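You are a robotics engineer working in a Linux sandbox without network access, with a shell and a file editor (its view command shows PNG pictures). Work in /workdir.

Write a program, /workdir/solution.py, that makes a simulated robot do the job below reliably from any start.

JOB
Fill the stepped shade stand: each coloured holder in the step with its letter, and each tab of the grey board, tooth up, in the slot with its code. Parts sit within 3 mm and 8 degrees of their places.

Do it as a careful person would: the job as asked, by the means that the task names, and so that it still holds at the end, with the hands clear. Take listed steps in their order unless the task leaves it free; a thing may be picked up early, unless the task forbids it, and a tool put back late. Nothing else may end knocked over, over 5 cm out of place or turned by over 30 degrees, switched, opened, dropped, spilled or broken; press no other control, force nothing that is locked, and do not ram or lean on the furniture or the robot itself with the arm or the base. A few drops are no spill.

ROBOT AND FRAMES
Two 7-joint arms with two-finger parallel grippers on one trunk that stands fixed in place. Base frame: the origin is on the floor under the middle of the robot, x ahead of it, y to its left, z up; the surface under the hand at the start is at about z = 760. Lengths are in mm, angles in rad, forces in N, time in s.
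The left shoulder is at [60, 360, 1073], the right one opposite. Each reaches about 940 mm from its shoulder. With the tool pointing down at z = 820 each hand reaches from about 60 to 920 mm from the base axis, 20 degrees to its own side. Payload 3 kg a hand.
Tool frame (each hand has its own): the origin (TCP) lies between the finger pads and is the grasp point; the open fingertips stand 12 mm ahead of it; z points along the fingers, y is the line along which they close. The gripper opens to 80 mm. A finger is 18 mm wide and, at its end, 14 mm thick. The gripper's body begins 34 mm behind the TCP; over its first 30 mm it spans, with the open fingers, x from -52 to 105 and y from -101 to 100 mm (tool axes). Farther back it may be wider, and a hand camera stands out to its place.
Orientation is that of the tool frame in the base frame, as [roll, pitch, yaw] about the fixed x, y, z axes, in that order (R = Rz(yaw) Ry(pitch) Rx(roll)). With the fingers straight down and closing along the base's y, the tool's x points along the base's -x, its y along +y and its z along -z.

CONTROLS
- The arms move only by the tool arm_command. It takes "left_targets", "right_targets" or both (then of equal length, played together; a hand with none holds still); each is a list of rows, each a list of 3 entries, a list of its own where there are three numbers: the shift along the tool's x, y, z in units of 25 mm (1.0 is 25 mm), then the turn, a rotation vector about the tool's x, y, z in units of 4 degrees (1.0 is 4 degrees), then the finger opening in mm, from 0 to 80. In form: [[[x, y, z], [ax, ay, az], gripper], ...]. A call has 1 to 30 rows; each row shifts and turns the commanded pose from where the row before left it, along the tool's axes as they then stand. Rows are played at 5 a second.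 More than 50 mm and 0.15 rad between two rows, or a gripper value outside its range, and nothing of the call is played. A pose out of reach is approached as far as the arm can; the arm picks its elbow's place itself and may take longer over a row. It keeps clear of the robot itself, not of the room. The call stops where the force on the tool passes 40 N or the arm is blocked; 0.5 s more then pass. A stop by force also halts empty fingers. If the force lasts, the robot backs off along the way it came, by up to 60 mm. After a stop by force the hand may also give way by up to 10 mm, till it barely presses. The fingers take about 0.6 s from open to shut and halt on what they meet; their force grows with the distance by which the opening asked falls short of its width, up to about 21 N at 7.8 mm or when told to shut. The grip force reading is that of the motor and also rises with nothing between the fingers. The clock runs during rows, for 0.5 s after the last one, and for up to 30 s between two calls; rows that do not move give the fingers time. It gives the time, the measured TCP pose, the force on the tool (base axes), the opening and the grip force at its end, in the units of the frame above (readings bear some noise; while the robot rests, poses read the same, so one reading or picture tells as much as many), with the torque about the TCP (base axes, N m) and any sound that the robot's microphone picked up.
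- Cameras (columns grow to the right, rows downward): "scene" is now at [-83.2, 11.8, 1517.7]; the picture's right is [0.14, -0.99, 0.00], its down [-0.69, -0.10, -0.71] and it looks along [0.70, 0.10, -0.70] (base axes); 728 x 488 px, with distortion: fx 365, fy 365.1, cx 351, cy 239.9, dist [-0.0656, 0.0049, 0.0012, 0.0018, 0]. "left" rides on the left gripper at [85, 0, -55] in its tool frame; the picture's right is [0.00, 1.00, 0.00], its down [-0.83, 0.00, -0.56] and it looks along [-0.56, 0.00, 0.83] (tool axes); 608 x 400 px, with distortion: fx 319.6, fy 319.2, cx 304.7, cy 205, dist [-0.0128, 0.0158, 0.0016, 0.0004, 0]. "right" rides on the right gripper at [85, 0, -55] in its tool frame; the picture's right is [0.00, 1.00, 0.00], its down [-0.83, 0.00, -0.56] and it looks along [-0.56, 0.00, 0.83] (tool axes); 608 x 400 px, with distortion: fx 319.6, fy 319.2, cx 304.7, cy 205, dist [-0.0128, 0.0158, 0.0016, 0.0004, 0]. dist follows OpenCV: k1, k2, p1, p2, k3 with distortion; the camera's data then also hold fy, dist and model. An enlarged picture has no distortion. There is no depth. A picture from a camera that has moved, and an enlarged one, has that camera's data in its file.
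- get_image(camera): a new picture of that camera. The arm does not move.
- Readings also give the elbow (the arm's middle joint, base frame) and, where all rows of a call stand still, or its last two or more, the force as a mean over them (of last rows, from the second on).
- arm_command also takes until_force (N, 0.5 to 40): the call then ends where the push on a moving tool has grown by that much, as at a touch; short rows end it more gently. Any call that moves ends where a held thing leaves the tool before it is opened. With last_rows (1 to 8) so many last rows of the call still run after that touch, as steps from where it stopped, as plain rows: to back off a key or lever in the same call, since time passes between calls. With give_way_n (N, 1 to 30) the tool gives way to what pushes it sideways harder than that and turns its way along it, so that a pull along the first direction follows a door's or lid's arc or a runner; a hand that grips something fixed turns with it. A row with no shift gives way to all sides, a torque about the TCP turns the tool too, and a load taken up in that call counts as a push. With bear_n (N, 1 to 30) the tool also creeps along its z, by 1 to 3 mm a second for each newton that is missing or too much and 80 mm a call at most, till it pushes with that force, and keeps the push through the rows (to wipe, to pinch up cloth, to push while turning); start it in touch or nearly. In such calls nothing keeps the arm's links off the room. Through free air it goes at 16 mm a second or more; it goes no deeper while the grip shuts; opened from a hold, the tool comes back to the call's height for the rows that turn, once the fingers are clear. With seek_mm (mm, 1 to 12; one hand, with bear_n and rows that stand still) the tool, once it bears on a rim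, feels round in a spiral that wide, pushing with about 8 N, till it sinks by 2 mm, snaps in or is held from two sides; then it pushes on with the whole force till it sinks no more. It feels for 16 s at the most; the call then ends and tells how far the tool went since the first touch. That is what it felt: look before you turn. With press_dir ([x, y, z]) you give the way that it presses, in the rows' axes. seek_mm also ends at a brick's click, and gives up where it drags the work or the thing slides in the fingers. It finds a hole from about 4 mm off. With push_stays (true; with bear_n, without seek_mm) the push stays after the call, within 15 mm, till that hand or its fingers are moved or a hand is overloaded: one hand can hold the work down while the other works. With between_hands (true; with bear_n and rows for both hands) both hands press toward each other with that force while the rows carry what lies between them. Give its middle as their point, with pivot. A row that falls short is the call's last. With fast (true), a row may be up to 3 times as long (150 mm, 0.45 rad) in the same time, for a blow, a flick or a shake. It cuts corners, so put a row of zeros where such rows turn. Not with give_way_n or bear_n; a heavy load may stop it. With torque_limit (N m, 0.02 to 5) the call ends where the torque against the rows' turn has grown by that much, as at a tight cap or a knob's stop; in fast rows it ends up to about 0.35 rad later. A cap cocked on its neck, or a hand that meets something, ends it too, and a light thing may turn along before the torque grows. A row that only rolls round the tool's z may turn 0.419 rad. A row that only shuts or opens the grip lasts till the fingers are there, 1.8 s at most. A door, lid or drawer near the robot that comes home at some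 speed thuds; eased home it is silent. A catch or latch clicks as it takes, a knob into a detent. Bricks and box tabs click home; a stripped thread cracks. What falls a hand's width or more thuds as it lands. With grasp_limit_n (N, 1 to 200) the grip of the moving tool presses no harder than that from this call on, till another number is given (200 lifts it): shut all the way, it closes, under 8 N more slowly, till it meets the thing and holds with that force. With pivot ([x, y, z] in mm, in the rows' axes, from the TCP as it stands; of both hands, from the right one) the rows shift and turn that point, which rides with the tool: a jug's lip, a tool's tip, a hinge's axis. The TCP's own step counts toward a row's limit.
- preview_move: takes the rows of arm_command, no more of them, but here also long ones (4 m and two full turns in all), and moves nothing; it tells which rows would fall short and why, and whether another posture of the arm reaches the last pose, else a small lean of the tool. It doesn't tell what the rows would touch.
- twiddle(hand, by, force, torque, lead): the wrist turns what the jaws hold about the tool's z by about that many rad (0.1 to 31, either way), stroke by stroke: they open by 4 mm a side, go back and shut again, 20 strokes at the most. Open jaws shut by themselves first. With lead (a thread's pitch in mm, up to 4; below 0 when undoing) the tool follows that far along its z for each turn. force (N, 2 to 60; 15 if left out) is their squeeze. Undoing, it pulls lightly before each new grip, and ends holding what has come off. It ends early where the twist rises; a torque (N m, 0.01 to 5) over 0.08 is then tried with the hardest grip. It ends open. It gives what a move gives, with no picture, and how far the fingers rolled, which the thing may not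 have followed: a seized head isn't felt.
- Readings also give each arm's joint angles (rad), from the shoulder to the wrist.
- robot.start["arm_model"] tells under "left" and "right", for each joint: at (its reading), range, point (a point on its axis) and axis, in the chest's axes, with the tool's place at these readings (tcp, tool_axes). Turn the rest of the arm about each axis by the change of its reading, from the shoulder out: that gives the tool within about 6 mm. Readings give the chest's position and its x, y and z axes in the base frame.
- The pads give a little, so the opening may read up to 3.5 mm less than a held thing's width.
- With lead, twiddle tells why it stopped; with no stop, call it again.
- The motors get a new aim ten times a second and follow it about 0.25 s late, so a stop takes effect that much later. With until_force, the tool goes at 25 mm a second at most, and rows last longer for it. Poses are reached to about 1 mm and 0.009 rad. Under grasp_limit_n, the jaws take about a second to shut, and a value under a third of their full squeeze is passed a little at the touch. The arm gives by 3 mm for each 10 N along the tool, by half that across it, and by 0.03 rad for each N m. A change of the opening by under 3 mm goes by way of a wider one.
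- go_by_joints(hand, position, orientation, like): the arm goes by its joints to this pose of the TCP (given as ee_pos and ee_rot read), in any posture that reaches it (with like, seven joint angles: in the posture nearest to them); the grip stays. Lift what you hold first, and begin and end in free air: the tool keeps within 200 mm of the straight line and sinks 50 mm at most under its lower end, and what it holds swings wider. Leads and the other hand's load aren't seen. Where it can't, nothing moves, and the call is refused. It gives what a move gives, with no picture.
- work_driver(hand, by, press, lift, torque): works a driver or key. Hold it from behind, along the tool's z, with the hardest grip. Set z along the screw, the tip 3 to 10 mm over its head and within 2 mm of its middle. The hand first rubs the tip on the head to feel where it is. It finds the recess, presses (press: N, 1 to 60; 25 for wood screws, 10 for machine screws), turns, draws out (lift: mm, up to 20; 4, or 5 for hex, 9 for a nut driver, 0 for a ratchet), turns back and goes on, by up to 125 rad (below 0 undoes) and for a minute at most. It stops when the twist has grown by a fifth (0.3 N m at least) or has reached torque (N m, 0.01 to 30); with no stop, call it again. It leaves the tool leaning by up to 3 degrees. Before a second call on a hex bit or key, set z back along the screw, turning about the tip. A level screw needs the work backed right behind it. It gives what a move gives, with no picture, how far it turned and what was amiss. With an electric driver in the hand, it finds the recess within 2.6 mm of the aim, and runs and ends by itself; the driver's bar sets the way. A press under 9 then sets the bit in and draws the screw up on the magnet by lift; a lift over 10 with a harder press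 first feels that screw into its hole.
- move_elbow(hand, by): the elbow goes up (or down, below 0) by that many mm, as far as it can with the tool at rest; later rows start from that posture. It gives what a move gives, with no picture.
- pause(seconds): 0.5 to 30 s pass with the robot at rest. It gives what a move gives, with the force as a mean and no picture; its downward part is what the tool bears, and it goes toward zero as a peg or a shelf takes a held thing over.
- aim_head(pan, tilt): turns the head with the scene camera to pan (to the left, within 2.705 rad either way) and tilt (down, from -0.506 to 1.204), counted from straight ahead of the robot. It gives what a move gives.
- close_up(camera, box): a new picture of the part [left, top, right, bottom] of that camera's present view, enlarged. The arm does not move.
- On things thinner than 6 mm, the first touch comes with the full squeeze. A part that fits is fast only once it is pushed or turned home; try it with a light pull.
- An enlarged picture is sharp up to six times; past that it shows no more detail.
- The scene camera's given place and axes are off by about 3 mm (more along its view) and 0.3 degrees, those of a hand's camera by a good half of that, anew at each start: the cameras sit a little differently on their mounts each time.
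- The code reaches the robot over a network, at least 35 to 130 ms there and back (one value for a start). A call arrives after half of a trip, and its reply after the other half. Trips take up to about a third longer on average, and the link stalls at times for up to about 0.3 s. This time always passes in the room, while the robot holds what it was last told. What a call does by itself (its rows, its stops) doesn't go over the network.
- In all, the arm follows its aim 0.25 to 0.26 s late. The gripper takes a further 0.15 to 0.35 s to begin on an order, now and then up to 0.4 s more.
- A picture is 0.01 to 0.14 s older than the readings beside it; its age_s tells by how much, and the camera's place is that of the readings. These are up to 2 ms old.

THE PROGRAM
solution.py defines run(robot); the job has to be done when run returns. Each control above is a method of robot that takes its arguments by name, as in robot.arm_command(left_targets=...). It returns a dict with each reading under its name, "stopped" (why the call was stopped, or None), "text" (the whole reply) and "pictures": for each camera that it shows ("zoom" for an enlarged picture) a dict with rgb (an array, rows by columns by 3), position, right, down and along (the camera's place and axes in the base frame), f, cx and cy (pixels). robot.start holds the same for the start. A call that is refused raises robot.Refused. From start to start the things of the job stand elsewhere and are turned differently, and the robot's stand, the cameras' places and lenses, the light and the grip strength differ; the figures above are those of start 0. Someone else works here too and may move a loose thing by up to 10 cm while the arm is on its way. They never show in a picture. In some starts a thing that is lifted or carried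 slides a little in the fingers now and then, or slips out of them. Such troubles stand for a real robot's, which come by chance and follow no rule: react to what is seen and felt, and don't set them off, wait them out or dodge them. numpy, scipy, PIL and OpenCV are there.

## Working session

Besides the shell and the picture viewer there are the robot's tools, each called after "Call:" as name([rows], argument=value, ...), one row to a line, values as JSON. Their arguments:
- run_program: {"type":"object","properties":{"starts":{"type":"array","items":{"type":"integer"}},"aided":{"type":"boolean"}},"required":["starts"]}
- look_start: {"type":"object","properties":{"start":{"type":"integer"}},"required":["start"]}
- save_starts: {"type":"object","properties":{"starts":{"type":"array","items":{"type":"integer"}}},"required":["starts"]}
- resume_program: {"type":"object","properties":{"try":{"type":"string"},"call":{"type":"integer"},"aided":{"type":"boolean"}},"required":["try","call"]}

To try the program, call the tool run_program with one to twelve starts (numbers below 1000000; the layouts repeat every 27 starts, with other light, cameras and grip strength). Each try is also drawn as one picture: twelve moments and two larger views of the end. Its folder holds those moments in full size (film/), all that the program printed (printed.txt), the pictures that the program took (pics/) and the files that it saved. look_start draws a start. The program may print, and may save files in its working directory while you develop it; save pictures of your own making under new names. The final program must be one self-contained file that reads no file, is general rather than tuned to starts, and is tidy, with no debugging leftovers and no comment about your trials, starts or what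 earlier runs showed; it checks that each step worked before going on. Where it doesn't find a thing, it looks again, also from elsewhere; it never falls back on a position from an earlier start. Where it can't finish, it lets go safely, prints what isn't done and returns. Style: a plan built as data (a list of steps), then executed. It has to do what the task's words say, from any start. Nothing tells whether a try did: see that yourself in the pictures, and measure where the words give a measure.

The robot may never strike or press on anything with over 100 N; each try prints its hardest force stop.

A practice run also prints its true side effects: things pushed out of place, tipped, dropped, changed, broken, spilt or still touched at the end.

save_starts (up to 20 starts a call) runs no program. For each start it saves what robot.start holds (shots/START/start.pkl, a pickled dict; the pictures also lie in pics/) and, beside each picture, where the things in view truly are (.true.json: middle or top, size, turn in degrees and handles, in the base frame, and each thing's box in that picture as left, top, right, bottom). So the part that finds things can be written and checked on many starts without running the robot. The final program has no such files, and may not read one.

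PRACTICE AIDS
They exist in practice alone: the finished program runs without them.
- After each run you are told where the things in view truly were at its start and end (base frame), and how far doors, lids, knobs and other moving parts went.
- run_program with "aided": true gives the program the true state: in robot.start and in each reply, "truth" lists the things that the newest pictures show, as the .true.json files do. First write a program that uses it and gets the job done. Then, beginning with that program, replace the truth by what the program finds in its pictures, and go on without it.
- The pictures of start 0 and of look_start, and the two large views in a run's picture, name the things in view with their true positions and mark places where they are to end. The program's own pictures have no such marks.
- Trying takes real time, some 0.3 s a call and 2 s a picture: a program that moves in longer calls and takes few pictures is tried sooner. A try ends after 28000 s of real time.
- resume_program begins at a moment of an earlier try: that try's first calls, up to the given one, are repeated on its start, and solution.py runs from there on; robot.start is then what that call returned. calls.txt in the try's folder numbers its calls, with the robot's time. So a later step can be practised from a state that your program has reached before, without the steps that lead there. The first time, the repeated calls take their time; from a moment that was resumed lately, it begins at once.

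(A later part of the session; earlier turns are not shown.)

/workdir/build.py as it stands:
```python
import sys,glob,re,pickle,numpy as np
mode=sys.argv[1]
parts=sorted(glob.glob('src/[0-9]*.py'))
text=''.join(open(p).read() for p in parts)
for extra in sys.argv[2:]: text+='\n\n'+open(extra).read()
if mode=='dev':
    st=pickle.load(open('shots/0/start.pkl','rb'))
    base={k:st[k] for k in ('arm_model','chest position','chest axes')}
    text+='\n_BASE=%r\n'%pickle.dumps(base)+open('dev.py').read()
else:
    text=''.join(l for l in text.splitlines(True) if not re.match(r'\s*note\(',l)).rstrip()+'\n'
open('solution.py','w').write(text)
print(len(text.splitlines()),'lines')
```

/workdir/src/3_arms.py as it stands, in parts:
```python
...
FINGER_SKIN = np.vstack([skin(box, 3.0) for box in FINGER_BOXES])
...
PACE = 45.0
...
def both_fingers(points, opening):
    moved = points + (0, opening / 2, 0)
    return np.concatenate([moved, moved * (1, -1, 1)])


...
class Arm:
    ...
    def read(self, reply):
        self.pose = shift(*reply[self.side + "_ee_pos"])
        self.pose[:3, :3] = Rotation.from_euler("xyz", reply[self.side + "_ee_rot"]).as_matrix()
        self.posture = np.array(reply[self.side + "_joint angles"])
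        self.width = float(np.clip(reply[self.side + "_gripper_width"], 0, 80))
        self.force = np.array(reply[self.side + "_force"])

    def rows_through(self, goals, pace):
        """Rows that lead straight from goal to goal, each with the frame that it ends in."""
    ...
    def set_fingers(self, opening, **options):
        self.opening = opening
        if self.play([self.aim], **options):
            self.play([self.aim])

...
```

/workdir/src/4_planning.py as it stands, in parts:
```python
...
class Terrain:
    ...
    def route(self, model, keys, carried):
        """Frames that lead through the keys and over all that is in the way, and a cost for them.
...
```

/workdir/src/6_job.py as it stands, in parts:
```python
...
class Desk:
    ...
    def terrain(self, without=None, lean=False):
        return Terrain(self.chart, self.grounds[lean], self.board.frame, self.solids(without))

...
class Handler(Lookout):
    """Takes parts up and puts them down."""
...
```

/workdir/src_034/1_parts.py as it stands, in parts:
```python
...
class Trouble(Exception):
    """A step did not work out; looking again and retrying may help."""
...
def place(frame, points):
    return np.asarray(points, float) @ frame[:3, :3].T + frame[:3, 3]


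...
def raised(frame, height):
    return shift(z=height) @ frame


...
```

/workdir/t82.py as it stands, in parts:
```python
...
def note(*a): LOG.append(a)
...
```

```bash
cd /workdir; cat > exp/e11.py <<'EOF'
_rng = np.random.default_rng()
_put = Handler.put
_drops = []
def _drop_put(self, arm, berth):
    part = self.held
    if not isinstance(part, Tab) or part.mishaps or _rng.random() < 0.68 or len(_drops) > 3 or berth is not self.homes[part]:
        return _put(self, arm, berth)
    _drops.append(part)
    goal = raised(berth.frame @ self.grip.frame, berth.depth + 12)
    carried = np.vstack([both_fingers(FINGER_SKIN, 3), place(inv(self.grip.frame), part.shape.skin)])
    frames, _ = self.terrain(part).route(arm.model, [arm.aim, goal], carried)
    rows, ends = zip(*list(arm.rows_through(frames, PACE))[:30])
    k = _rng.integers(0, max(1, len(rows) - 2))
    for row in rows[k:]:
        row[2] = arm.width + 6
    arm.read(self.robot.arm_command(**{arm.side + "_targets": list(rows)}))
    arm.aim = arm.pose
    note("DROP", part, k, len(rows), (inv(self.board.frame) @ ends[k] @ inv(self.grip.frame))[:3, 3])
    arm.set_fingers(0.0)
    raise Trouble("dropped on purpose")
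Handler.put = _drop_put
_print = print
def print(*a):
    if str(a[0]).startswith(("Not in", "All ")):
        _print(*a, [p.code for p in _drops])
EOF
python3 build.py dev exp/e11.py
```

```text
2424 lines
```

Call:
run_program(starts=[1,4,7,10,13,17,20,23], aided=true)

```text
start 1: the program ran to its end; ended at 2639 s after 1255 calls; force stops 0; side effects: none; picture: runs/035_start1/film.png
truly, at the start (base frame, mm): sample tab middle [648.0, 102.0, 794.0], turned -90.0 degrees; sample tab middle [700.0, 136.0, 794.0], turned -90.0 degrees; sample tab middle [648.0, -148.0, 794.0], turned -90.0 degrees; sample tab middle [700.0, -182.0, 794.0], turned -90.0 degrees; tab holder middle [584.0, -252.0, 777.0], turned -96.0 degrees; sample tab middle [648.0, -216.0, 794.0], turned -90.0 degrees; sample tab middle [700.0, 68.0, 794.0], turned -90.0 degrees; sample tab middle [700.0, -216.0, 794.0], turned -90.0 degrees; sample tab middle [648.0, 136.0, 794.0], turned -90.0 degrees; tab holder middle [506.0, 76.0, 772.0], turned -77.0 degrees; sample tab middle [700.0, -148.0, 794.0], turned -90.0 degrees; sample tab middle [648.0, -182.0, 794.0], turned -90.0 degrees; sample tab middle [648.0, 68.0, 794.0], turned -90.0 degrees; sample tab middle [700.0, 102.0, 794.0], turned -90.0 degrees; tab holder middle [575.0, -84.0, 778.0], turned -84.0 degrees; pink flask lid middle [688.0, -393.0, 975.0], turned -90.0 degrees
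truly, at the end (base frame, mm): sample tab middle [650.0, 102.0, 794.0], turned -90.0 degrees; sample tab middle [640.0, -28.0, 814.0], turned -90.0 degrees; sample tab middle [640.0, -52.0, 814.0], turned -90.0 degrees; sample tab middle [640.0, -78.0, 814.0], turned -90.0 degrees; tab holder middle [634.0, -40.0, 788.0], turned -90.0 degrees; sample tab middle [678.0, -3.0, 825.0], turned -90.0 degrees; sample tab middle [678.0, -28.0, 825.0], turned -90.0 degrees; sample tab middle [678.0, -53.0, 825.0], turned -90.0 degrees; sample tab middle [678.0, -78.0, 825.0], turned -90.0 degrees; tab holder middle [672.0, -40.0, 799.0], turned -90.0 degrees; sample tab middle [716.0, -2.0, 836.0], turned -90.0 degrees; sample tab middle [727.0, -119.0, 767.0], turned -88.0 degrees; sample tab middle [716.0, -52.0, 836.0], turned -90.0 degrees; sample tab middle [716.0, -78.0, 836.0], turned -89.0 degrees; tab holder middle [710.0, -40.0, 810.0], turned -90.0 degrees; pink flask lid middle [688.0, -393.0, 975.0], turned -90.0 degrees
truly, parts that move: lamp head turns from 0 (shut) to 35 (open) degrees: -0 at the start, -0 to -0 on the way, -0 at the end; powder jar lid turns from 0 (shut) to 170 (open) degrees: 128 at the start, 128 to 128 on the way, 128 at the end; tweezers slide lock slides from 0 (shut) to 80 (open) mm: 0 at the start, 0 to 0 on the way, 0 at the end; locking tweezers leaf turns from 0 (shut) to 4 (open) degrees: 4.5 at the start, 4.5 to 4.5 on the way, 4.5 at the end
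Not in place: tab A1, tab C2 ['A1', 'A2', 'C2']

start 4: the program ran to its end; ended at 3141 s after 1457 calls; force stops 0; side effects: none; picture: runs/035_start4/film.png
truly, at the start (base frame, mm): sample tab middle [698.0, 102.0, 794.0], turned -90.0 degrees; sample tab middle [750.0, 136.0, 794.0], turned -90.0 degrees; sample tab middle [698.0, -148.0, 794.0], turned -90.0 degrees; sample tab middle [750.0, -182.0, 794.0], turned -90.0 degrees; tab holder middle [653.0, -294.0, 772.0], turned -135.0 degrees; sample tab middle [698.0, -216.0, 794.0], turned -90.0 degrees; sample tab middle [750.0, 68.0, 794.0], turned -90.0 degrees; sample tab middle [750.0, -216.0, 794.0], turned -90.0 degrees; sample tab middle [698.0, 136.0, 794.0], turned -90.0 degrees; tab holder middle [630.0, 139.0, 778.0], turned -138.0 degrees; sample tab middle [750.0, -148.0, 794.0], turned -90.0 degrees; sample tab middle [698.0, -182.0, 794.0], turned -90.0 degrees; sample tab middle [698.0, 68.0, 794.0], turned -90.0 degrees; sample tab middle [750.0, 102.0, 794.0], turned -90.0 degrees; tab holder middle [615.0, -40.0, 778.0], turned -90.0 degrees; lamp head middle [773.0, 390.0, 1257.0], turned to -0.0 degrees (shut 0.0, open 35.0)
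truly, at the end (base frame, mm): sample tab middle [690.0, -3.0, 814.0], turned -90.0 degrees; sample tab middle [691.0, -28.0, 814.0], turned -90.0 degrees; sample tab middle [690.0, -53.0, 814.0], turned -91.0 degrees; sample tab middle [690.0, -78.0, 814.0], turned -91.0 degrees; tab holder middle [684.0, -40.0, 788.0], turned -90.0 degrees; sample tab middle [728.0, -27.0, 825.0], turned -90.0 degrees; sample tab middle [728.0, -52.0, 825.0], turned -90.0 degrees; sample tab middle [727.0, -77.0, 825.0], turned -90.0 degrees; tab holder middle [722.0, -40.0, 799.0], turned -90.0 degrees; sample tab middle [765.0, -3.0, 836.0], turned -90.0 degrees; sample tab middle [765.0, -28.0, 836.0], turned -90.0 degrees; sample tab middle [766.0, -53.0, 836.0], turned -91.0 degrees; sample tab middle [733.0, 64.0, 771.0], turned -50.0 degrees; tab holder middle [760.0, -40.0, 810.0], turned -90.0 degrees; pink flask lid middle [738.0, -393.0, 975.0], turned -90.0 degrees; pink flask middle [738.0, -393.0, 866.0], turned -90.0 degrees
truly, parts that move: lamp head turns from 0 (shut) to 35 (open) degrees: -0 at the start, -0 to -0 on the way, -0 at the end; powder jar lid turns from 0 (shut) to 170 (open) degrees: 128 at the start, 128 to 128 on the way, 128 at the end; tweezers slide lock slides from 0 (shut) to 80 (open) mm: 0 at the start, 0 to 0 on the way, 0 at the end
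Not in place: tab B1, tab C4 ['A1', 'A2', 'B1', 'C4']

start 7: the program ran to its end; ended at 2231 s after 1057 calls; force stops 0; side effects: none; picture: runs/035_start7/film.png
truly, at the start (base frame, mm): sample tab middle [748.0, 52.0, 794.0], turned -90.0 degrees; sample tab middle [800.0, 86.0, 794.0], turned -90.0 degrees; sample tab middle [748.0, -198.0, 794.0], turned -90.0 degrees; sample tab middle [800.0, -232.0, 794.0], turned -90.0 degrees; tab holder middle [779.0, -326.0, 772.0], turned 179.0 degrees; sample tab middle [748.0, -266.0, 794.0], turned -90.0 degrees; sample tab middle [800.0, 18.0, 794.0], turned -90.0 degrees; sample tab middle [800.0, -266.0, 794.0], turned -90.0 degrees; sample tab middle [748.0, 86.0, 794.0], turned -90.0 degrees; tab holder middle [661.0, 75.0, 778.0], turned 177.0 degrees; sample tab middle [800.0, -198.0, 794.0], turned -90.0 degrees; sample tab middle [748.0, -232.0, 794.0], turned -90.0 degrees; sample tab middle [748.0, 18.0, 794.0], turned -90.0 degrees; sample tab middle [800.0, 52.0, 794.0], turned -90.0 degrees; tab holder middle [741.0, 183.0, 772.0], turned 104.0 degrees; pink flask lid middle [788.0, -443.0, 975.0], turned -90.0 degrees
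truly, at the end (base frame, mm): sample tab middle [740.0, -52.0, 814.0], turned -90.0 degrees; sample tab middle [740.0, -77.0, 814.0], turned -90.0 degrees; sample tab middle [740.0, -102.0, 814.0], turned -90.0 degrees; sample tab middle [740.0, -127.0, 814.0], turned -90.0 degrees; tab holder middle [734.0, -90.0, 788.0], turned -90.0 degrees; sample tab middle [778.0, -52.0, 825.0], turned -90.0 degrees; sample tab middle [787.0, -56.0, 792.0], turned 0.0 degrees; sample tab middle [896.0, -249.0, 763.0], turned -143.0 degrees; sample tab middle [778.0, -127.0, 825.0], turned -90.0 degrees; tab holder middle [772.0, -90.0, 799.0], turned -90.0 degrees; sample tab middle [816.0, -52.0, 836.0], turned -90.0 degrees; sample tab middle [816.0, -77.0, 836.0], turned -90.0 degrees; sample tab middle [816.0, -102.0, 836.0], turned -90.0 degrees; sample tab middle [817.0, -127.0, 836.0], turned -90.0 degrees; tab holder middle [810.0, -90.0, 810.0], turned -90.0 degrees; pink flask lid middle [788.0, -443.0, 975.0], turned -90.0 degrees
truly, parts that move: lamp head turns from 0 (shut) to 35 (open) degrees: -0 at the start, -0 to -0 on the way, -0 at the end; powder jar lid turns from 0 (shut) to 170 (open) degrees: 128 at the start, 128 to 128 on the way, 128 at the end; tweezers slide lock slides from 0 (shut) to 80 (open) mm: 0 at the start, 0 to 0 on the way, 0 at the end; locking tweezers leaf turns from 0 (shut) to 4 (open) degrees: 4.5 at the start, 4.5 to 4.5 on the way, 4.5 at the end
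Not in place: tab B2, tab B3 ['B2', 'B3']

start 10: the program ran to its end; ended at 1880 s after 974 calls; force stops 0; side effects: none; picture: runs/035_start10/film.png
truly, at the start (base frame, mm): sample tab middle [648.0, 252.0, 794.0], turned -90.0 degrees; sample tab middle [700.0, 286.0, 794.0], turned -90.0 degrees; sample tab middle [648.0, 2.0, 794.0], turned -90.0 degrees; sample tab middle [700.0, -32.0, 794.0], turned -90.0 degrees; tab holder middle [563.0, -111.0, 776.0], turned 72.0 degrees; sample tab middle [648.0, -66.0, 794.0], turned -90.0 degrees; sample tab middle [700.0, 218.0, 794.0], turned -90.0 degrees; sample tab middle [700.0, -66.0, 794.0], turned -90.0 degrees; sample tab middle [648.0, 286.0, 794.0], turned -90.0 degrees; tab holder middle [619.0, 397.0, 772.0], turned -19.0 degrees; sample tab middle [700.0, 2.0, 794.0], turned -90.0 degrees; sample tab middle [648.0, -32.0, 794.0], turned -90.0 degrees; sample tab middle [648.0, 218.0, 794.0], turned -90.0 degrees; sample tab middle [700.0, 252.0, 794.0], turned -90.0 degrees; tab holder middle [565.0, 110.0, 778.0], turned -90.0 degrees; lamp head middle [723.0, 540.0, 1257.0], turned to -0.0 degrees (shut 0.0, open 35.0)
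truly, at the end (base frame, mm): sample tab middle [639.0, 147.0, 814.0], turned -90.0 degrees; sample tab middle [639.0, 122.0, 814.0], turned -90.0 degrees; sample tab middle [639.0, 98.0, 814.0], turned 90.0 degrees; sample tab middle [639.0, 73.0, 814.0], turned 90.0 degrees; tab holder middle [633.0, 110.0, 788.0], turned -90.0 degrees; sample tab middle [677.0, 147.0, 825.0], turned -90.0 degrees; sample tab middle [677.0, 122.0, 825.0], turned -90.0 degrees; sample tab middle [677.0, 97.0, 825.0], turned -90.0 degrees; sample tab middle [677.0, 72.0, 825.0], turned -90.0 degrees; tab holder middle [671.0, 110.0, 799.0], turned -90.0 degrees; sample tab middle [715.0, 147.0, 836.0], turned -90.0 degrees; sample tab middle [715.0, 122.0, 836.0], turned -90.0 degrees; sample tab middle [715.0, 97.0, 836.0], turned -90.0 degrees; sample tab middle [715.0, 72.0, 836.0], turned -90.0 degrees; tab holder middle [709.0, 110.0, 810.0], turned -90.0 degrees; pink flask lid middle [688.0, -243.0, 975.0], turned -90.0 degrees
truly, parts that move: lamp head turns from 0 (shut) to 35 (open) degrees: -0 at the start, -0 to -0 on the way, -0 at the end; lamp button slides from 0 (shut) to 3 (open) mm: -0 at the start, -0 to -0 on the way, -0 at the end; powder jar lid turns from 0 (shut) to 170 (open) degrees: 128 at the start, 128 to 128 on the way, 128 at the end; tweezers slide lock slides from 0 (shut) to 80 (open) mm: 0 at the start, 0 to 0 on the way, 0 at the end
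All holders and tabs are in their places. ['A4', 'A3', 'B3', 'B1']

start 13: the program ran to its end; ended at 1723 s after 822 calls; force stops 0; side effects: none; picture: runs/035_start13/film.png
truly, at the start (base frame, mm): sample tab middle [698.0, 202.0, 794.0], turned -90.0 degrees; sample tab middle [750.0, 236.0, 794.0], turned -90.0 degrees; sample tab middle [698.0, -48.0, 794.0], turned -90.0 degrees; sample tab middle [750.0, -82.0, 794.0], turned -90.0 degrees; tab holder middle [642.0, -147.0, 778.0], turned 67.0 degrees; sample tab middle [698.0, -116.0, 794.0], turned -90.0 degrees; sample tab middle [750.0, 168.0, 794.0], turned -90.0 degrees; sample tab middle [750.0, -116.0, 794.0], turned -90.0 degrees; sample tab middle [698.0, 236.0, 794.0], turned -90.0 degrees; tab holder middle [739.0, 322.0, 772.0], turned 172.0 degrees; sample tab middle [750.0, -48.0, 794.0], turned -90.0 degrees; sample tab middle [698.0, -82.0, 794.0], turned -90.0 degrees; sample tab middle [698.0, 168.0, 794.0], turned -90.0 degrees; sample tab middle [750.0, 202.0, 794.0], turned -90.0 degrees; tab holder middle [615.0, 60.0, 778.0], turned -90.0 degrees; pink flask lid middle [738.0, -293.0, 975.0], turned -90.0 degrees
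truly, at the end (base frame, mm): sample tab middle [691.0, 97.0, 814.0], turned -90.0 degrees; sample tab middle [690.0, 72.0, 814.0], turned -90.0 degrees; sample tab middle [690.0, 47.0, 814.0], turned -90.0 degrees; sample tab middle [691.0, 22.0, 814.0], turned -90.0 degrees; tab holder middle [684.0, 60.0, 788.0], turned -90.0 degrees; sample tab middle [728.0, 98.0, 825.0], turned -90.0 degrees; sample tab middle [728.0, 73.0, 825.0], turned -90.0 degrees; sample tab middle [750.0, -160.0, 768.0], turned 90.0 degrees; sample tab middle [728.0, 23.0, 825.0], turned -89.0 degrees; tab holder middle [722.0, 60.0, 799.0], turned -90.0 degrees; sample tab middle [766.0, 97.0, 836.0], turned -90.0 degrees; sample tab middle [766.0, 72.0, 836.0], turned 90.0 degrees; sample tab middle [766.0, 47.0, 836.0], turned -90.0 degrees; sample tab middle [766.0, 22.0, 836.0], turned -90.0 degrees; tab holder middle [760.0, 60.0, 810.0], turned -90.0 degrees; pink flask lid middle [738.0, -293.0, 975.0], turned -90.0 degrees
truly, parts that move: lamp head turns from 0 (shut) to 35 (open) degrees: -0 at the start, -0 to -0 on the way, -0 at the end; powder jar lid turns from 0 (shut) to 170 (open) degrees: 128 at the start, 128 to 128 on the way, 128 at the end; tweezers slide lock slides from 0 (shut) to 80 (open) mm: 0 at the start, 0 to 0 on the way, 0 at the end
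Not in place: tab B3 ['B3', 'B1', 'C2']

start 17: the program ran to its end; ended at 1336 s after 711 calls; force stops 0; side effects: none; picture: runs/035_start17/film.png
truly, at the start (base frame, mm): sample tab middle [748.0, 252.0, 794.0], turned -90.0 degrees; sample tab middle [800.0, 286.0, 794.0], turned -90.0 degrees; sample tab middle [748.0, 2.0, 794.0], turned -90.0 degrees; sample tab middle [800.0, -32.0, 794.0], turned -90.0 degrees; tab holder middle [687.0, -40.0, 778.0], turned -109.0 degrees; sample tab middle [748.0, -66.0, 794.0], turned -90.0 degrees; sample tab middle [800.0, 218.0, 794.0], turned -90.0 degrees; sample tab middle [800.0, -66.0, 794.0], turned -90.0 degrees; sample tab middle [748.0, 286.0, 794.0], turned -90.0 degrees; tab holder middle [661.0, 313.0, 778.0], turned 104.0 degrees; sample tab middle [800.0, 2.0, 794.0], turned -90.0 degrees; sample tab middle [748.0, -32.0, 794.0], turned -90.0 degrees; sample tab middle [748.0, 218.0, 794.0], turned -90.0 degrees; sample tab middle [800.0, 252.0, 794.0], turned -90.0 degrees; tab holder middle [769.0, -151.0, 772.0], turned 10.0 degrees; pink flask lid middle [788.0, -243.0, 975.0], turned -90.0 degrees
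truly, at the end (base frame, mm): sample tab middle [739.0, 148.0, 814.0], turned -90.0 degrees; sample tab middle [756.0, 137.0, 803.0], turned -90.0 degrees; sample tab middle [740.0, 98.0, 814.0], turned -90.0 degrees; sample tab middle [739.0, 73.0, 814.0], turned -90.0 degrees; tab holder middle [734.0, 110.0, 788.0], turned -90.0 degrees; sample tab middle [777.0, 147.0, 825.0], turned -90.0 degrees; sample tab middle [778.0, 122.0, 825.0], turned -90.0 degrees; sample tab middle [778.0, 97.0, 825.0], turned -90.0 degrees; sample tab middle [779.0, 72.0, 825.0], turned -90.0 degrees; tab holder middle [772.0, 110.0, 799.0], turned -90.0 degrees; sample tab middle [816.0, 148.0, 836.0], turned -90.0 degrees; sample tab middle [816.0, 123.0, 836.0], turned -90.0 degrees; sample tab middle [816.0, 98.0, 836.0], turned -90.0 degrees; sample tab middle [816.0, 72.0, 836.0], turned -90.0 degrees; tab holder middle [810.0, 110.0, 810.0], turned -90.0 degrees
truly, parts that move: lamp head turns from 0 (shut) to 35 (open) degrees: -0 at the start, -0 to -0 on the way, -0 at the end; lamp button slides from 0 (shut) to 3 (open) mm: -0 at the start, -0 to -0 on the way, -0 at the end; powder jar lid turns from 0 (shut) to 170 (open) degrees: 128 at the start, 128 to 128 on the way, 128 at the end; tweezers slide lock slides from 0 (shut) to 80 (open) mm: 0 at the start, 0 to 0 on the way, 0 at the end
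Not in place: tab A2 ['A2']

start 20: the program ran to its end; ended at 2716 s after 1157 calls; force stops 0; side effects: none; picture: runs/035_start20/film.png
truly, at the start (base frame, mm): sample tab middle [748.0, 52.0, 794.0], turned -90.0 degrees; sample tab middle [800.0, 86.0, 794.0], turned -90.0 degrees; sample tab middle [748.0, -198.0, 794.0], turned -90.0 degrees; sample tab middle [800.0, -232.0, 794.0], turned -90.0 degrees; tab holder middle [699.0, -243.0, 778.0], turned -98.0 degrees; sample tab middle [748.0, -266.0, 794.0], turned -90.0 degrees; sample tab middle [800.0, 18.0, 794.0], turned -90.0 degrees; sample tab middle [800.0, -266.0, 794.0], turned -90.0 degrees; sample tab middle [748.0, 86.0, 794.0], turned -90.0 degrees; tab holder middle [793.0, 181.0, 772.0], turned 133.0 degrees; sample tab middle [800.0, -198.0, 794.0], turned -90.0 degrees; sample tab middle [748.0, -232.0, 794.0], turned -90.0 degrees; sample tab middle [748.0, 18.0, 794.0], turned -90.0 degrees; sample tab middle [800.0, 52.0, 794.0], turned -90.0 degrees; tab holder middle [671.0, -71.0, 778.0], turned 103.0 degrees; pink flask lid middle [788.0, -443.0, 975.0], turned -90.0 degrees
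truly, at the end (base frame, mm): sample tab middle [740.0, -52.0, 814.0], turned -90.0 degrees; sample tab middle [753.0, 34.0, 771.0], turned -147.0 degrees; sample tab middle [740.0, -102.0, 814.0], turned -90.0 degrees; sample tab middle [740.0, -127.0, 814.0], turned -90.0 degrees; tab holder middle [734.0, -90.0, 788.0], turned -90.0 degrees; sample tab middle [778.0, -52.0, 825.0], turned 90.0 degrees; sample tab middle [779.0, -77.0, 825.0], turned -90.0 degrees; sample tab middle [778.0, -102.0, 825.0], turned 90.0 degrees; sample tab middle [778.0, -127.0, 825.0], turned -90.0 degrees; tab holder middle [772.0, -90.0, 799.0], turned -90.0 degrees; sample tab middle [855.0, -107.0, 763.0], turned -163.0 degrees; sample tab middle [816.0, -77.0, 836.0], turned -90.0 degrees; sample tab middle [816.0, -102.0, 836.0], turned -90.0 degrees; sample tab middle [815.0, -128.0, 836.0], turned -90.0 degrees; tab holder middle [810.0, -90.0, 810.0], turned -90.0 degrees; pink flask lid middle [788.0, -443.0, 975.0], turned -90.0 degrees
truly, parts that move: lamp head turns from 0 (shut) to 35 (open) degrees: -0 at the start, -0 to -0 on the way, -0 at the end; tweezers slide lock slides from 0 (shut) to 80 (open) mm: 0 at the start, 0 to 0 on the way, 0 at the end; powder jar lid turns from 0 (shut) to 170 (open) degrees: 128 at the start, 128 to 128 on the way, 128 at the end; locking tweezers leaf turns from 0 (shut) to 4 (open) degrees: 4.5 at the start, 4.5 to 4.5 on the way, 4.5 at the end
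Not in place: tab A2, tab C1 ['A2', 'B1', 'B3', 'C1']

start 23: the program ran to its end; ended at 1347 s after 645 calls; force stops 0; side effects: none; picture: runs/035_start23/film.png
truly, at the start (base frame, mm): sample tab middle [748.0, 202.0, 794.0], turned -90.0 degrees; sample tab middle [800.0, 236.0, 794.0], turned -90.0 degrees; sample tab middle [748.0, -48.0, 794.0], turned -90.0 degrees; sample tab middle [800.0, -82.0, 794.0], turned -90.0 degrees; tab holder middle [666.0, 219.0, 778.0], turned 132.0 degrees; sample tab middle [748.0, -116.0, 794.0], turned -90.0 degrees; sample tab middle [800.0, 168.0, 794.0], turned -90.0 degrees; sample tab middle [800.0, -116.0, 794.0], turned -90.0 degrees; sample tab middle [748.0, 236.0, 794.0], turned -90.0 degrees; tab holder middle [733.0, 323.0, 772.0], turned -2.0 degrees; sample tab middle [800.0, -48.0, 794.0], turned -90.0 degrees; sample tab middle [748.0, -82.0, 794.0], turned -90.0 degrees; sample tab middle [748.0, 168.0, 794.0], turned -90.0 degrees; sample tab middle [800.0, 202.0, 794.0], turned -90.0 degrees; tab holder middle [705.0, -194.0, 772.0], turned -154.0 degrees; pink flask lid middle [788.0, -293.0, 975.0], turned -90.0 degrees
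truly, at the end (base frame, mm): sample tab middle [740.0, 97.0, 814.0], turned -90.0 degrees; sample tab middle [740.0, 72.0, 814.0], turned -90.0 degrees; sample tab middle [740.0, 47.0, 814.0], turned -90.0 degrees; sample tab middle [740.0, 22.0, 814.0], turned -90.0 degrees; tab holder middle [734.0, 60.0, 788.0], turned -90.0 degrees; sample tab middle [778.0, 97.0, 825.0], turned -90.0 degrees; sample tab middle [778.0, 72.0, 825.0], turned -90.0 degrees; sample tab middle [778.0, 47.0, 825.0], turned -90.0 degrees; sample tab middle [778.0, 22.0, 825.0], turned -90.0 degrees; tab holder middle [772.0, 60.0, 799.0], turned -90.0 degrees; sample tab middle [816.0, 98.0, 836.0], turned -90.0 degrees; sample tab middle [816.0, 73.0, 836.0], turned -90.0 degrees; sample tab middle [816.0, 48.0, 836.0], turned -90.0 degrees; sample tab middle [816.0, 22.0, 836.0], turned -90.0 degrees; tab holder middle [810.0, 60.0, 810.0], turned -90.0 degrees; pink flask lid middle [788.0, -293.0, 975.0], turned -90.0 degrees
truly, parts that move: lamp head turns from 0 (shut) to 35 (open) degrees: -0 at the start, -0 to -0 on the way, -0 at the end; powder jar lid turns from 0 (shut) to 170 (open) degrees: 128 at the start, 128 to 128 on the way, 128 at the end; tweezers slide lock slides from 0 (shut) to 80 (open) mm: 0 at the start, 0 to 0 on the way, 0 at the end
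All holders and tabs are in their places. ['B2']
```

```bash
cd /workdir; for s in 1 4 7; do echo == $s; grep -n "DROP\|TROUBLE\|leg tab\|tab found\|drag\|END" runs/035_start$s/notes.txt | grep -v "on purpose" | awk '/DROP/{d=1} d' | cut -c1-150 | awk '{k=$0; sub(/^[^]]*\]/,"",k); if(k!=p)print; p=k}' | head -48; done
```

```text
== 1
122:[184 t339.7] DROP tab A1 1 6 [7.34, 142.63, 68.59]
139:[205 t376.7] tab found 2 0.48 [647.06, 102.85, 794.77] [-0.59, 0.68, 0.43]
168:[245 t469.7] tab found 2 0.2 [630.29, -82.52, 793.52] [-0.27, -0.9, -0.35]
204:[294 t591.8] TROUBLE put a tab into holder A tab A1 is nowhere to be seen
205:[294 t591.8] leg tab A2 left [0.0, 0.0, 37.5] [0.0, -0.0, -1.0] 3.0 [6.1, 12.5, 10.0]
209:[301 t607.1] DROP tab A2 0 8 [59.62, 175.51, 68.92]
254:[361 t730.4] tab found 2 0.66 [698.4, 136.22, 794.22] [-0.17, -0.05, 0.98]
279:[394 t796.2] tab found 2 0.57 [698.29, 136.33, 794.65] [-0.18, -0.12, 0.98]
286:[404 t812.0] tab found 2 0.34 [697.84, 137.27, 790.91] [-0.77, -0.63, -0.14]
291:[409 t821.8] TROUBLE put a tab into holder A tab A2 is nowhere to be seen
292:[409 t821.8] leg tab A3 left [0.0, 0.0, 37.5] [0.0, -0.0, -1.0] 3.0 [6.1, -12.5, 10.0]
315:[442 t884.6] tab found 2 0.36 [641.86, -48.79, 825.37] [-0.25, -0.96, 0.15]
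320:[450 t893.8] tab found 2 0.2 [631.59, -78.39, 794.28] [-0.7, 0.71, 0.02]
375:[519 t1063.9] TROUBLE put a tab into holder A tab A1 is nowhere to be seen
442:[607 t1259.2] tab found 2 0.57 [698.88, 137.13, 796.46] [-0.19, -0.09, 0.98]
449:[619 t1286.7] tab found 2 0.34 [691.19, 141.6, 778.58] [-0.8, -0.59, -0.13]
450:[619 t1286.7] TROUBLE put a tab into holder A tab A2 is nowhere to be seen
461:[637 t1327.1] tab found 2 0.33 [631.96, -106.51, 775.28] [-0.55, -0.77, -0.31]
464:[643 t1335.3] tab found 2 0.24 [631.65, -73.22, 797.32] [0.13, -0.97, -0.22]
469:[651 t1344.3] tab found 2 0.22 [630.76, -78.1, 794.49] [-0.64, 0.77, 0.09]
524:[719 t1511.1] TROUBLE put a tab into holder A tab A1 is nowhere to be seen
568:[776 t1628.0] tab found 2 0.35 [698.25, 133.84, 794.9] [-0.13, -0.5, 0.85]
593:[812 t1712.4] tab found 2 0.56 [697.79, 135.39, 793.76] [-0.19, -0.08, 0.98]
600:[824 t1740.7] tab found 2 0.76 [697.4, 135.7, 793.98] [-0.12, 0.01, 0.99]
601:[824 t1740.7] leg tab A2 left [0.0, 0.0, 36.88] [0.0, -0.13, -0.99] 3.0 [6.1, 12.5, 10.0]
616:[839 t1766.7] leg tab B3 right [0.0, 0.0, 40.0] [0.0, 0.0, -1.0] 9.6 [6.1, -12.5, 10.0]
628:[855 t1797.7] leg tab B1 right [0.0, 0.0, 36.88] [0.0, 0.13, -0.99] 3.0 [6.1, 37.5, 10.0]
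639:[870 t1822.0] leg tab B4 right [0.0, 0.0, 37.5] [0.0, 0.0, -1.0] 3.0 [6.1, -37.5, 10.0]
650:[886 t1846.8] leg tab B2 left [0.0, 0.0, 36.88] [0.0, -0.13, -0.99] 3.0 [6.1, 12.5, 10.0]
662:[902 t1876.5] leg tab C1 right [0.0, 0.0, 40.0] [-0.26, 0.0, -0.97] 9.6 [6.1, 37.5, 10.0]
675:[919 t1908.2] leg tab C2 right [0.0, 0.0, 37.5] [0.0, 0.0, -1.0] 3.0 [6.1, 12.5, 10.0]
679:[926 t1921.2] DROP tab C2 2 7 [44.19, -84.26, 70.32]
708:[962 t1992.2] tab found 2 0.61 [727.67, -118.51, 768.93] [-0.93, 0.34, -0.12]
713:[972 t2008.5] tab found 2 0.65 [727.28, -118.32, 768.38] [-0.88, 0.47, -0.09]
761:[1030 t2141.9] TROUBLE put a tab into holder C tab C2 is nowhere to be seen
762:[1030 t2141.9] leg tab C3 left [0.0, 0.0, 37.5] [0.0, -0.0, -1.0] 3.0 [6.1, -12.5, 10.0]
773:[1047 t2169.9] leg tab C4 left [0.0, 0.0, 37.5] [0.0, -0.0, -1.0] 3.0 [6.1, -37.5, 10.0]
822:[1109 t2291.2] tab found 2 0.49 [727.33, -118.04, 769.24] [-0.93, 0.35, -0.12]
855:[1150 t2399.5] TROUBLE put a tab into holder C tab C2 is nowhere to be seen
888:[1197 t2496.0] tab found 2 0.64 [727.21, -118.35, 767.9] [-0.94, 0.33, -0.08]
895:[1209 t2514.8] tab found 2 0.49 [727.36, -118.02, 769.03] [-0.94, 0.32, -0.06]
928:[1251 t2624.1] TROUBLE put a tab into holder C tab C2 is nowhere to be seen
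959:[1255 t2638.6] END cpu 411.55 wall 2675.95
== 4
133:[196 t337.9] DROP tab A1 1 6 [7.92, 142.8, 68.76]
154:[223 t387.8] tab found 2 0.41 [689.94, -50.05, 823.54] [-0.83, 0.31, -0.46]
157:[229 t394.5] tab found 2 0.85 [743.36, 115.4, 768.56] [-0.99, -0.11, -0.03]
180:[229 t394.5] drag tab A1 132.78 left [762.35, 103.79, 787.7] [0.03, -0.26, -0.97] 97.4 [59.94, -2.72, 0.0]
189:[229 t394.5] drag tab A1 297.61 left [725.28, 105.31, 787.7] [-0.01, -0.26, -0.97] -92.6 [-59.94, 2.72, 0.0]
198:[229 t394.5] drag tab A1 191.78 left [760.45, 103.71, 787.7] [-0.01, -0.26, -0.97] 87.4 [29.97, -1.36, 0.0]
213:[229 t394.5] leg tab C4 right [0.0, 0.0, 46.0] [0.26, 0.0, -0.97] 9.6 [60.0, -142.0, 0.0]
246:[247 t456.1] drag tab A1 126.41 left [762.35, 103.79, 787.7] [0.03, -0.26, -0.97] 97.4 [59.94, -2.72, 0.0]
255:[247 t456.1] drag tab A1 295.73 right [733.64, 108.0, 789.85] [0.41, -0.08, -0.91] 112.16 [-59.94, 2.72, 0.0]
264:[247 t456.1] drag tab A1 179.83 left [758.57, 103.96, 787.7] [-0.06, -0.25, -0.97] 77.4 [29.97, -1.36, 0.0]
279:[247 t456.1] leg tab A2 left [0.0, 0.0, 46.0] [0.13, 0.0, -0.99] 9.6 [8.0, -108.0, 0.0]
312:[266 t524.8] drag tab A1 56.1 left [767.56, 105.94, 787.7] [0.16, -0.21, -0.97] -52.6 [59.94, -2.72, 0.0]
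321:[266 t524.8] drag tab A1 289.11 left [732.72, 117.78, 787.7] [-0.25, 0.06, -0.97] 167.4 [-59.94, 2.72, 0.0]
330:[266 t524.8] drag tab A1 55.3 left [765.01, 103.99, 789.85] [-0.11, -0.41, -0.91] 132.63 [29.97, -1.36, 0.0]
345:[266 t524.8] TROUBLE put a tab into holder A no hand has room to take tab A1 to its place
346:[266 t524.8] leg tab A2 right [0.0, 0.0, 37.5] [0.0, 0.0, -1.0] 3.0 [6.1, 12.5, 10.0]
351:[277 t576.6] DROP tab A2 0 7 [8.07, -93.5, 66.91]
380:[314 t646.8] tab found 2 0.81 [659.74, -111.94, 769.63] [-0.99, -0.16, 0.07]
389:[314 t646.8] leg tab A2 right [-10.6, -0.0, 39.87] [1.0, 0.0, -0.06] 9.6 [-49.85, -20.15, 3.3]
400:[332 t693.0] leg tab A2 right [-13.35, 0.0, 37.12] [0.71, 0.0, -0.71] 9.6 [-23.5, 135.0, 3.3]
411:[347 t722.0] leg tab A2 right [-13.39, 0.0, 33.21] [0.87, 0.0, -0.5] 9.6 [8.0, 142.0, 0.0]
428:[371 t776.7] leg tab A2 left [0.0, 0.0, 37.5] [0.0, -0.0, -1.0] 3.0 [6.1, 12.5, 10.0]
462:[387 t808.4] drag tab A1 56.09 left [764.2, 104.2, 787.7] [0.08, -0.25, -0.97] -72.6 [59.94, -2.72, 0.0]
471:[387 t808.4] drag tab A1 254.68 right [732.93, 125.03, 789.85] [0.4, 0.11, -0.91] 72.63 [-59.94, 2.72, 0.0]
480:[387 t808.4] drag tab A1 55.3 left [765.01, 103.99, 789.85] [-0.11, -0.41, -0.91] 132.63 [29.97, -1.36, 0.0]
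495:[387 t808.4] leg tab B2 right [0.0, 0.0, 36.88] [0.0, 0.13, -0.99] 3.0 [8.0, -108.0, 0.0]
513:[405 t871.1] leg tab A1 left [-11.66, -0.0, 14.82] [0.99, 0.0, -0.11] 9.6 [-80.5, 135.0, 3.3]
525:[424 t921.4] leg tab A1 left [-12.42, 0.0, 29.41] [0.97, 0.0, -0.26] 9.6 [-23.5, -135.0, 3.3]
536:[441 t954.2] leg tab A1 left [-13.39, 0.0, 33.21] [0.87, 0.0, -0.5] 9.6 [8.0, 142.0, 0.0]
546:[454 t978.9] TROUBLE tab A1 tab A1 has missed its place
557:[472 t1008.2] tab found 2 0.76 [633.11, -176.88, 769.22] [-0.98, 0.19, 0.09]
558:[472 t1008.2] leg tab A1 left [-13.39, 0.0, 33.21] [0.87, 0.0, -0.5] 9.6 [8.0, 142.0, 0.0]
588:[510 t1089.6] leg tab A1 left [0.0, 0.0, 36.88] [0.0, 0.13, -0.99] 3.0 [6.1, 37.5, 10.0]
602:[526 t1113.3] leg tab B3 right [0.0, 0.0, 46.0] [0.0, 0.0, -1.0] 9.6 [8.0, 142.0, 0.0]
613:[542 t1143.5] leg tab C1 right [0.0, 0.0, 46.0] [0.13, 0.0, -0.99] 9.6 [60.0, 108.0, 0.0]
623:[557 t1165.7] leg tab C4 right [0.0, 0.0, 46.0] [0.26, 0.0, -0.97] 9.6 [60.0, 142.0, 0.0]
634:[571 t1186.9] leg tab B1 right [0.0, 0.0, 37.5] [0.0, 0.0, -1.0] 3.0 [6.1, 37.5, 10.0]
638:[577 t1200.2] DROP tab B1 6 9 [41.15, 1.36, 61.87]
649:[592 t1222.5] tab found 2 0.82 [735.8, -42.97, 821.14] [-0.95, -0.02, 0.3]
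658:[592 t1222.5] leg tab B1 left [-8.03, -0.0, 18.35] [1.0, 0.0, 0.0] 9.6 [-80.5, -135.0, 3.3]
669:[613 t1274.7] leg tab B1 right [-12.42, 0.0, 29.41] [0.97, 0.0, -0.26] 9.6 [-23.5, 135.0, 3.3]
681:[634 t1316.1] leg tab B1 right [-13.35, 0.0, 37.12] [0.71, 0.0, -0.71] 9.6 [6.1, 37.5, 10.0]
718:[691 t1394.2] TROUBLE tab B1 the right arm stopped: stopped in row 4 (right hand): the held thing left the tool; the commanded pose is now the mea
755:[733 t1501.4] tab found 2 0.37 [710.15, -99.51, 784.41] [-0.17, -0.98, 0.09]
761:[743 t1530.8] tab found 2 0.3 [698.79, 94.68, 831.6] [-0.61, -0.45, 0.65]
773:[758 t1559.8] tab found 2 0.67 [906.98, 157.58, 773.54] [-0.99, -0.09, 0.09]
780:[764 t1569.8] tab found 1 0.36 [721.58, -106.54, 787.04] [-0.58, -0.77, -0.26]
812:[800 t1668.7] TROUBLE put a tab into holder B tab B1 is nowhere to be seen
== 7
231:[317 t598.2] DROP tab B2 1 4 [50.45, 43.23, 70.2]
244:[334 t625.5] tab found 2 0.27 [785.75, -57.93, 810.36] [-0.49, 0.87, 0.04]
317:[416 t823.9] TROUBLE put a tab into holder B tab B2 is nowhere to be seen
318:[416 t823.9] leg tab B3 right [0.0, 0.0, 40.0] [0.0, 0.0, -1.0] 9.6 [6.1, -12.5, 10.0]
322:[424 t837.9] DROP tab B3 0 6 [58.6, -142.81, 51.89]
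408:[525 t1078.8] TROUBLE put a tab into holder B tab B3 is nowhere to be seen
409:[525 t1078.8] leg tab B1 right [0.0, 0.0, 37.5] [0.0, 0.0, -1.0] 3.0 [6.1, 37.5, 10.0]
440:[580 t1139.4] leg tab B4 right [0.0, 0.0, 38.25] [0.0, 0.26, -0.97] 3.0 [6.1, -37.5, 10.0]
526:[687 t1390.3] TROUBLE put a tab into holder B tab B2 is nowhere to be seen
579:[757 t1548.9] tab found 2 0.43 [895.26, -249.38, 761.31] [-0.92, -0.29, 0.25]
602:[786 t1620.4] TROUBLE put a tab into holder B tab B3 is nowhere to be seen
677:[880 t1850.4] TROUBLE put a tab into holder B tab B2 is nowhere to be seen
731:[950 t2012.4] tab found 2 0.45 [894.53, -249.26, 767.36] [-0.37, 0.92, 0.13]
754:[977 t2082.8] TROUBLE put a tab into holder B tab B3 is nowhere to be seen
756:[977 t2082.8] leg tab C1 right [0.0, 0.0, 38.25] [0.0, 0.26, -0.97] 3.0 [6.1, 37.5, 10.0]
767:[993 t2113.8] leg tab C2 right [0.0, 0.0, 36.25] [0.0, 0.26, -0.97] 3.0 [6.1, 12.5, 10.0]
778:[1007 t2138.0] leg tab C3 right [0.0, 0.0, 37.5] [0.0, 0.0, -1.0] 3.0 [6.1, -12.5, 10.0]
789:[1020 t2160.6] leg tab C4 left [0.0, 0.0, 36.25] [0.0, -0.26, -0.97] 3.0 [8.0, 108.0, 0.0]
800:[1035 t2190.7] leg tab C4 right [0.0, 0.0, 37.5] [0.0, 0.0, -1.0] 3.0 [6.1, -37.5, 10.0]
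839:[1057 t2231.3] END cpu 347.11 wall 2166.87
```

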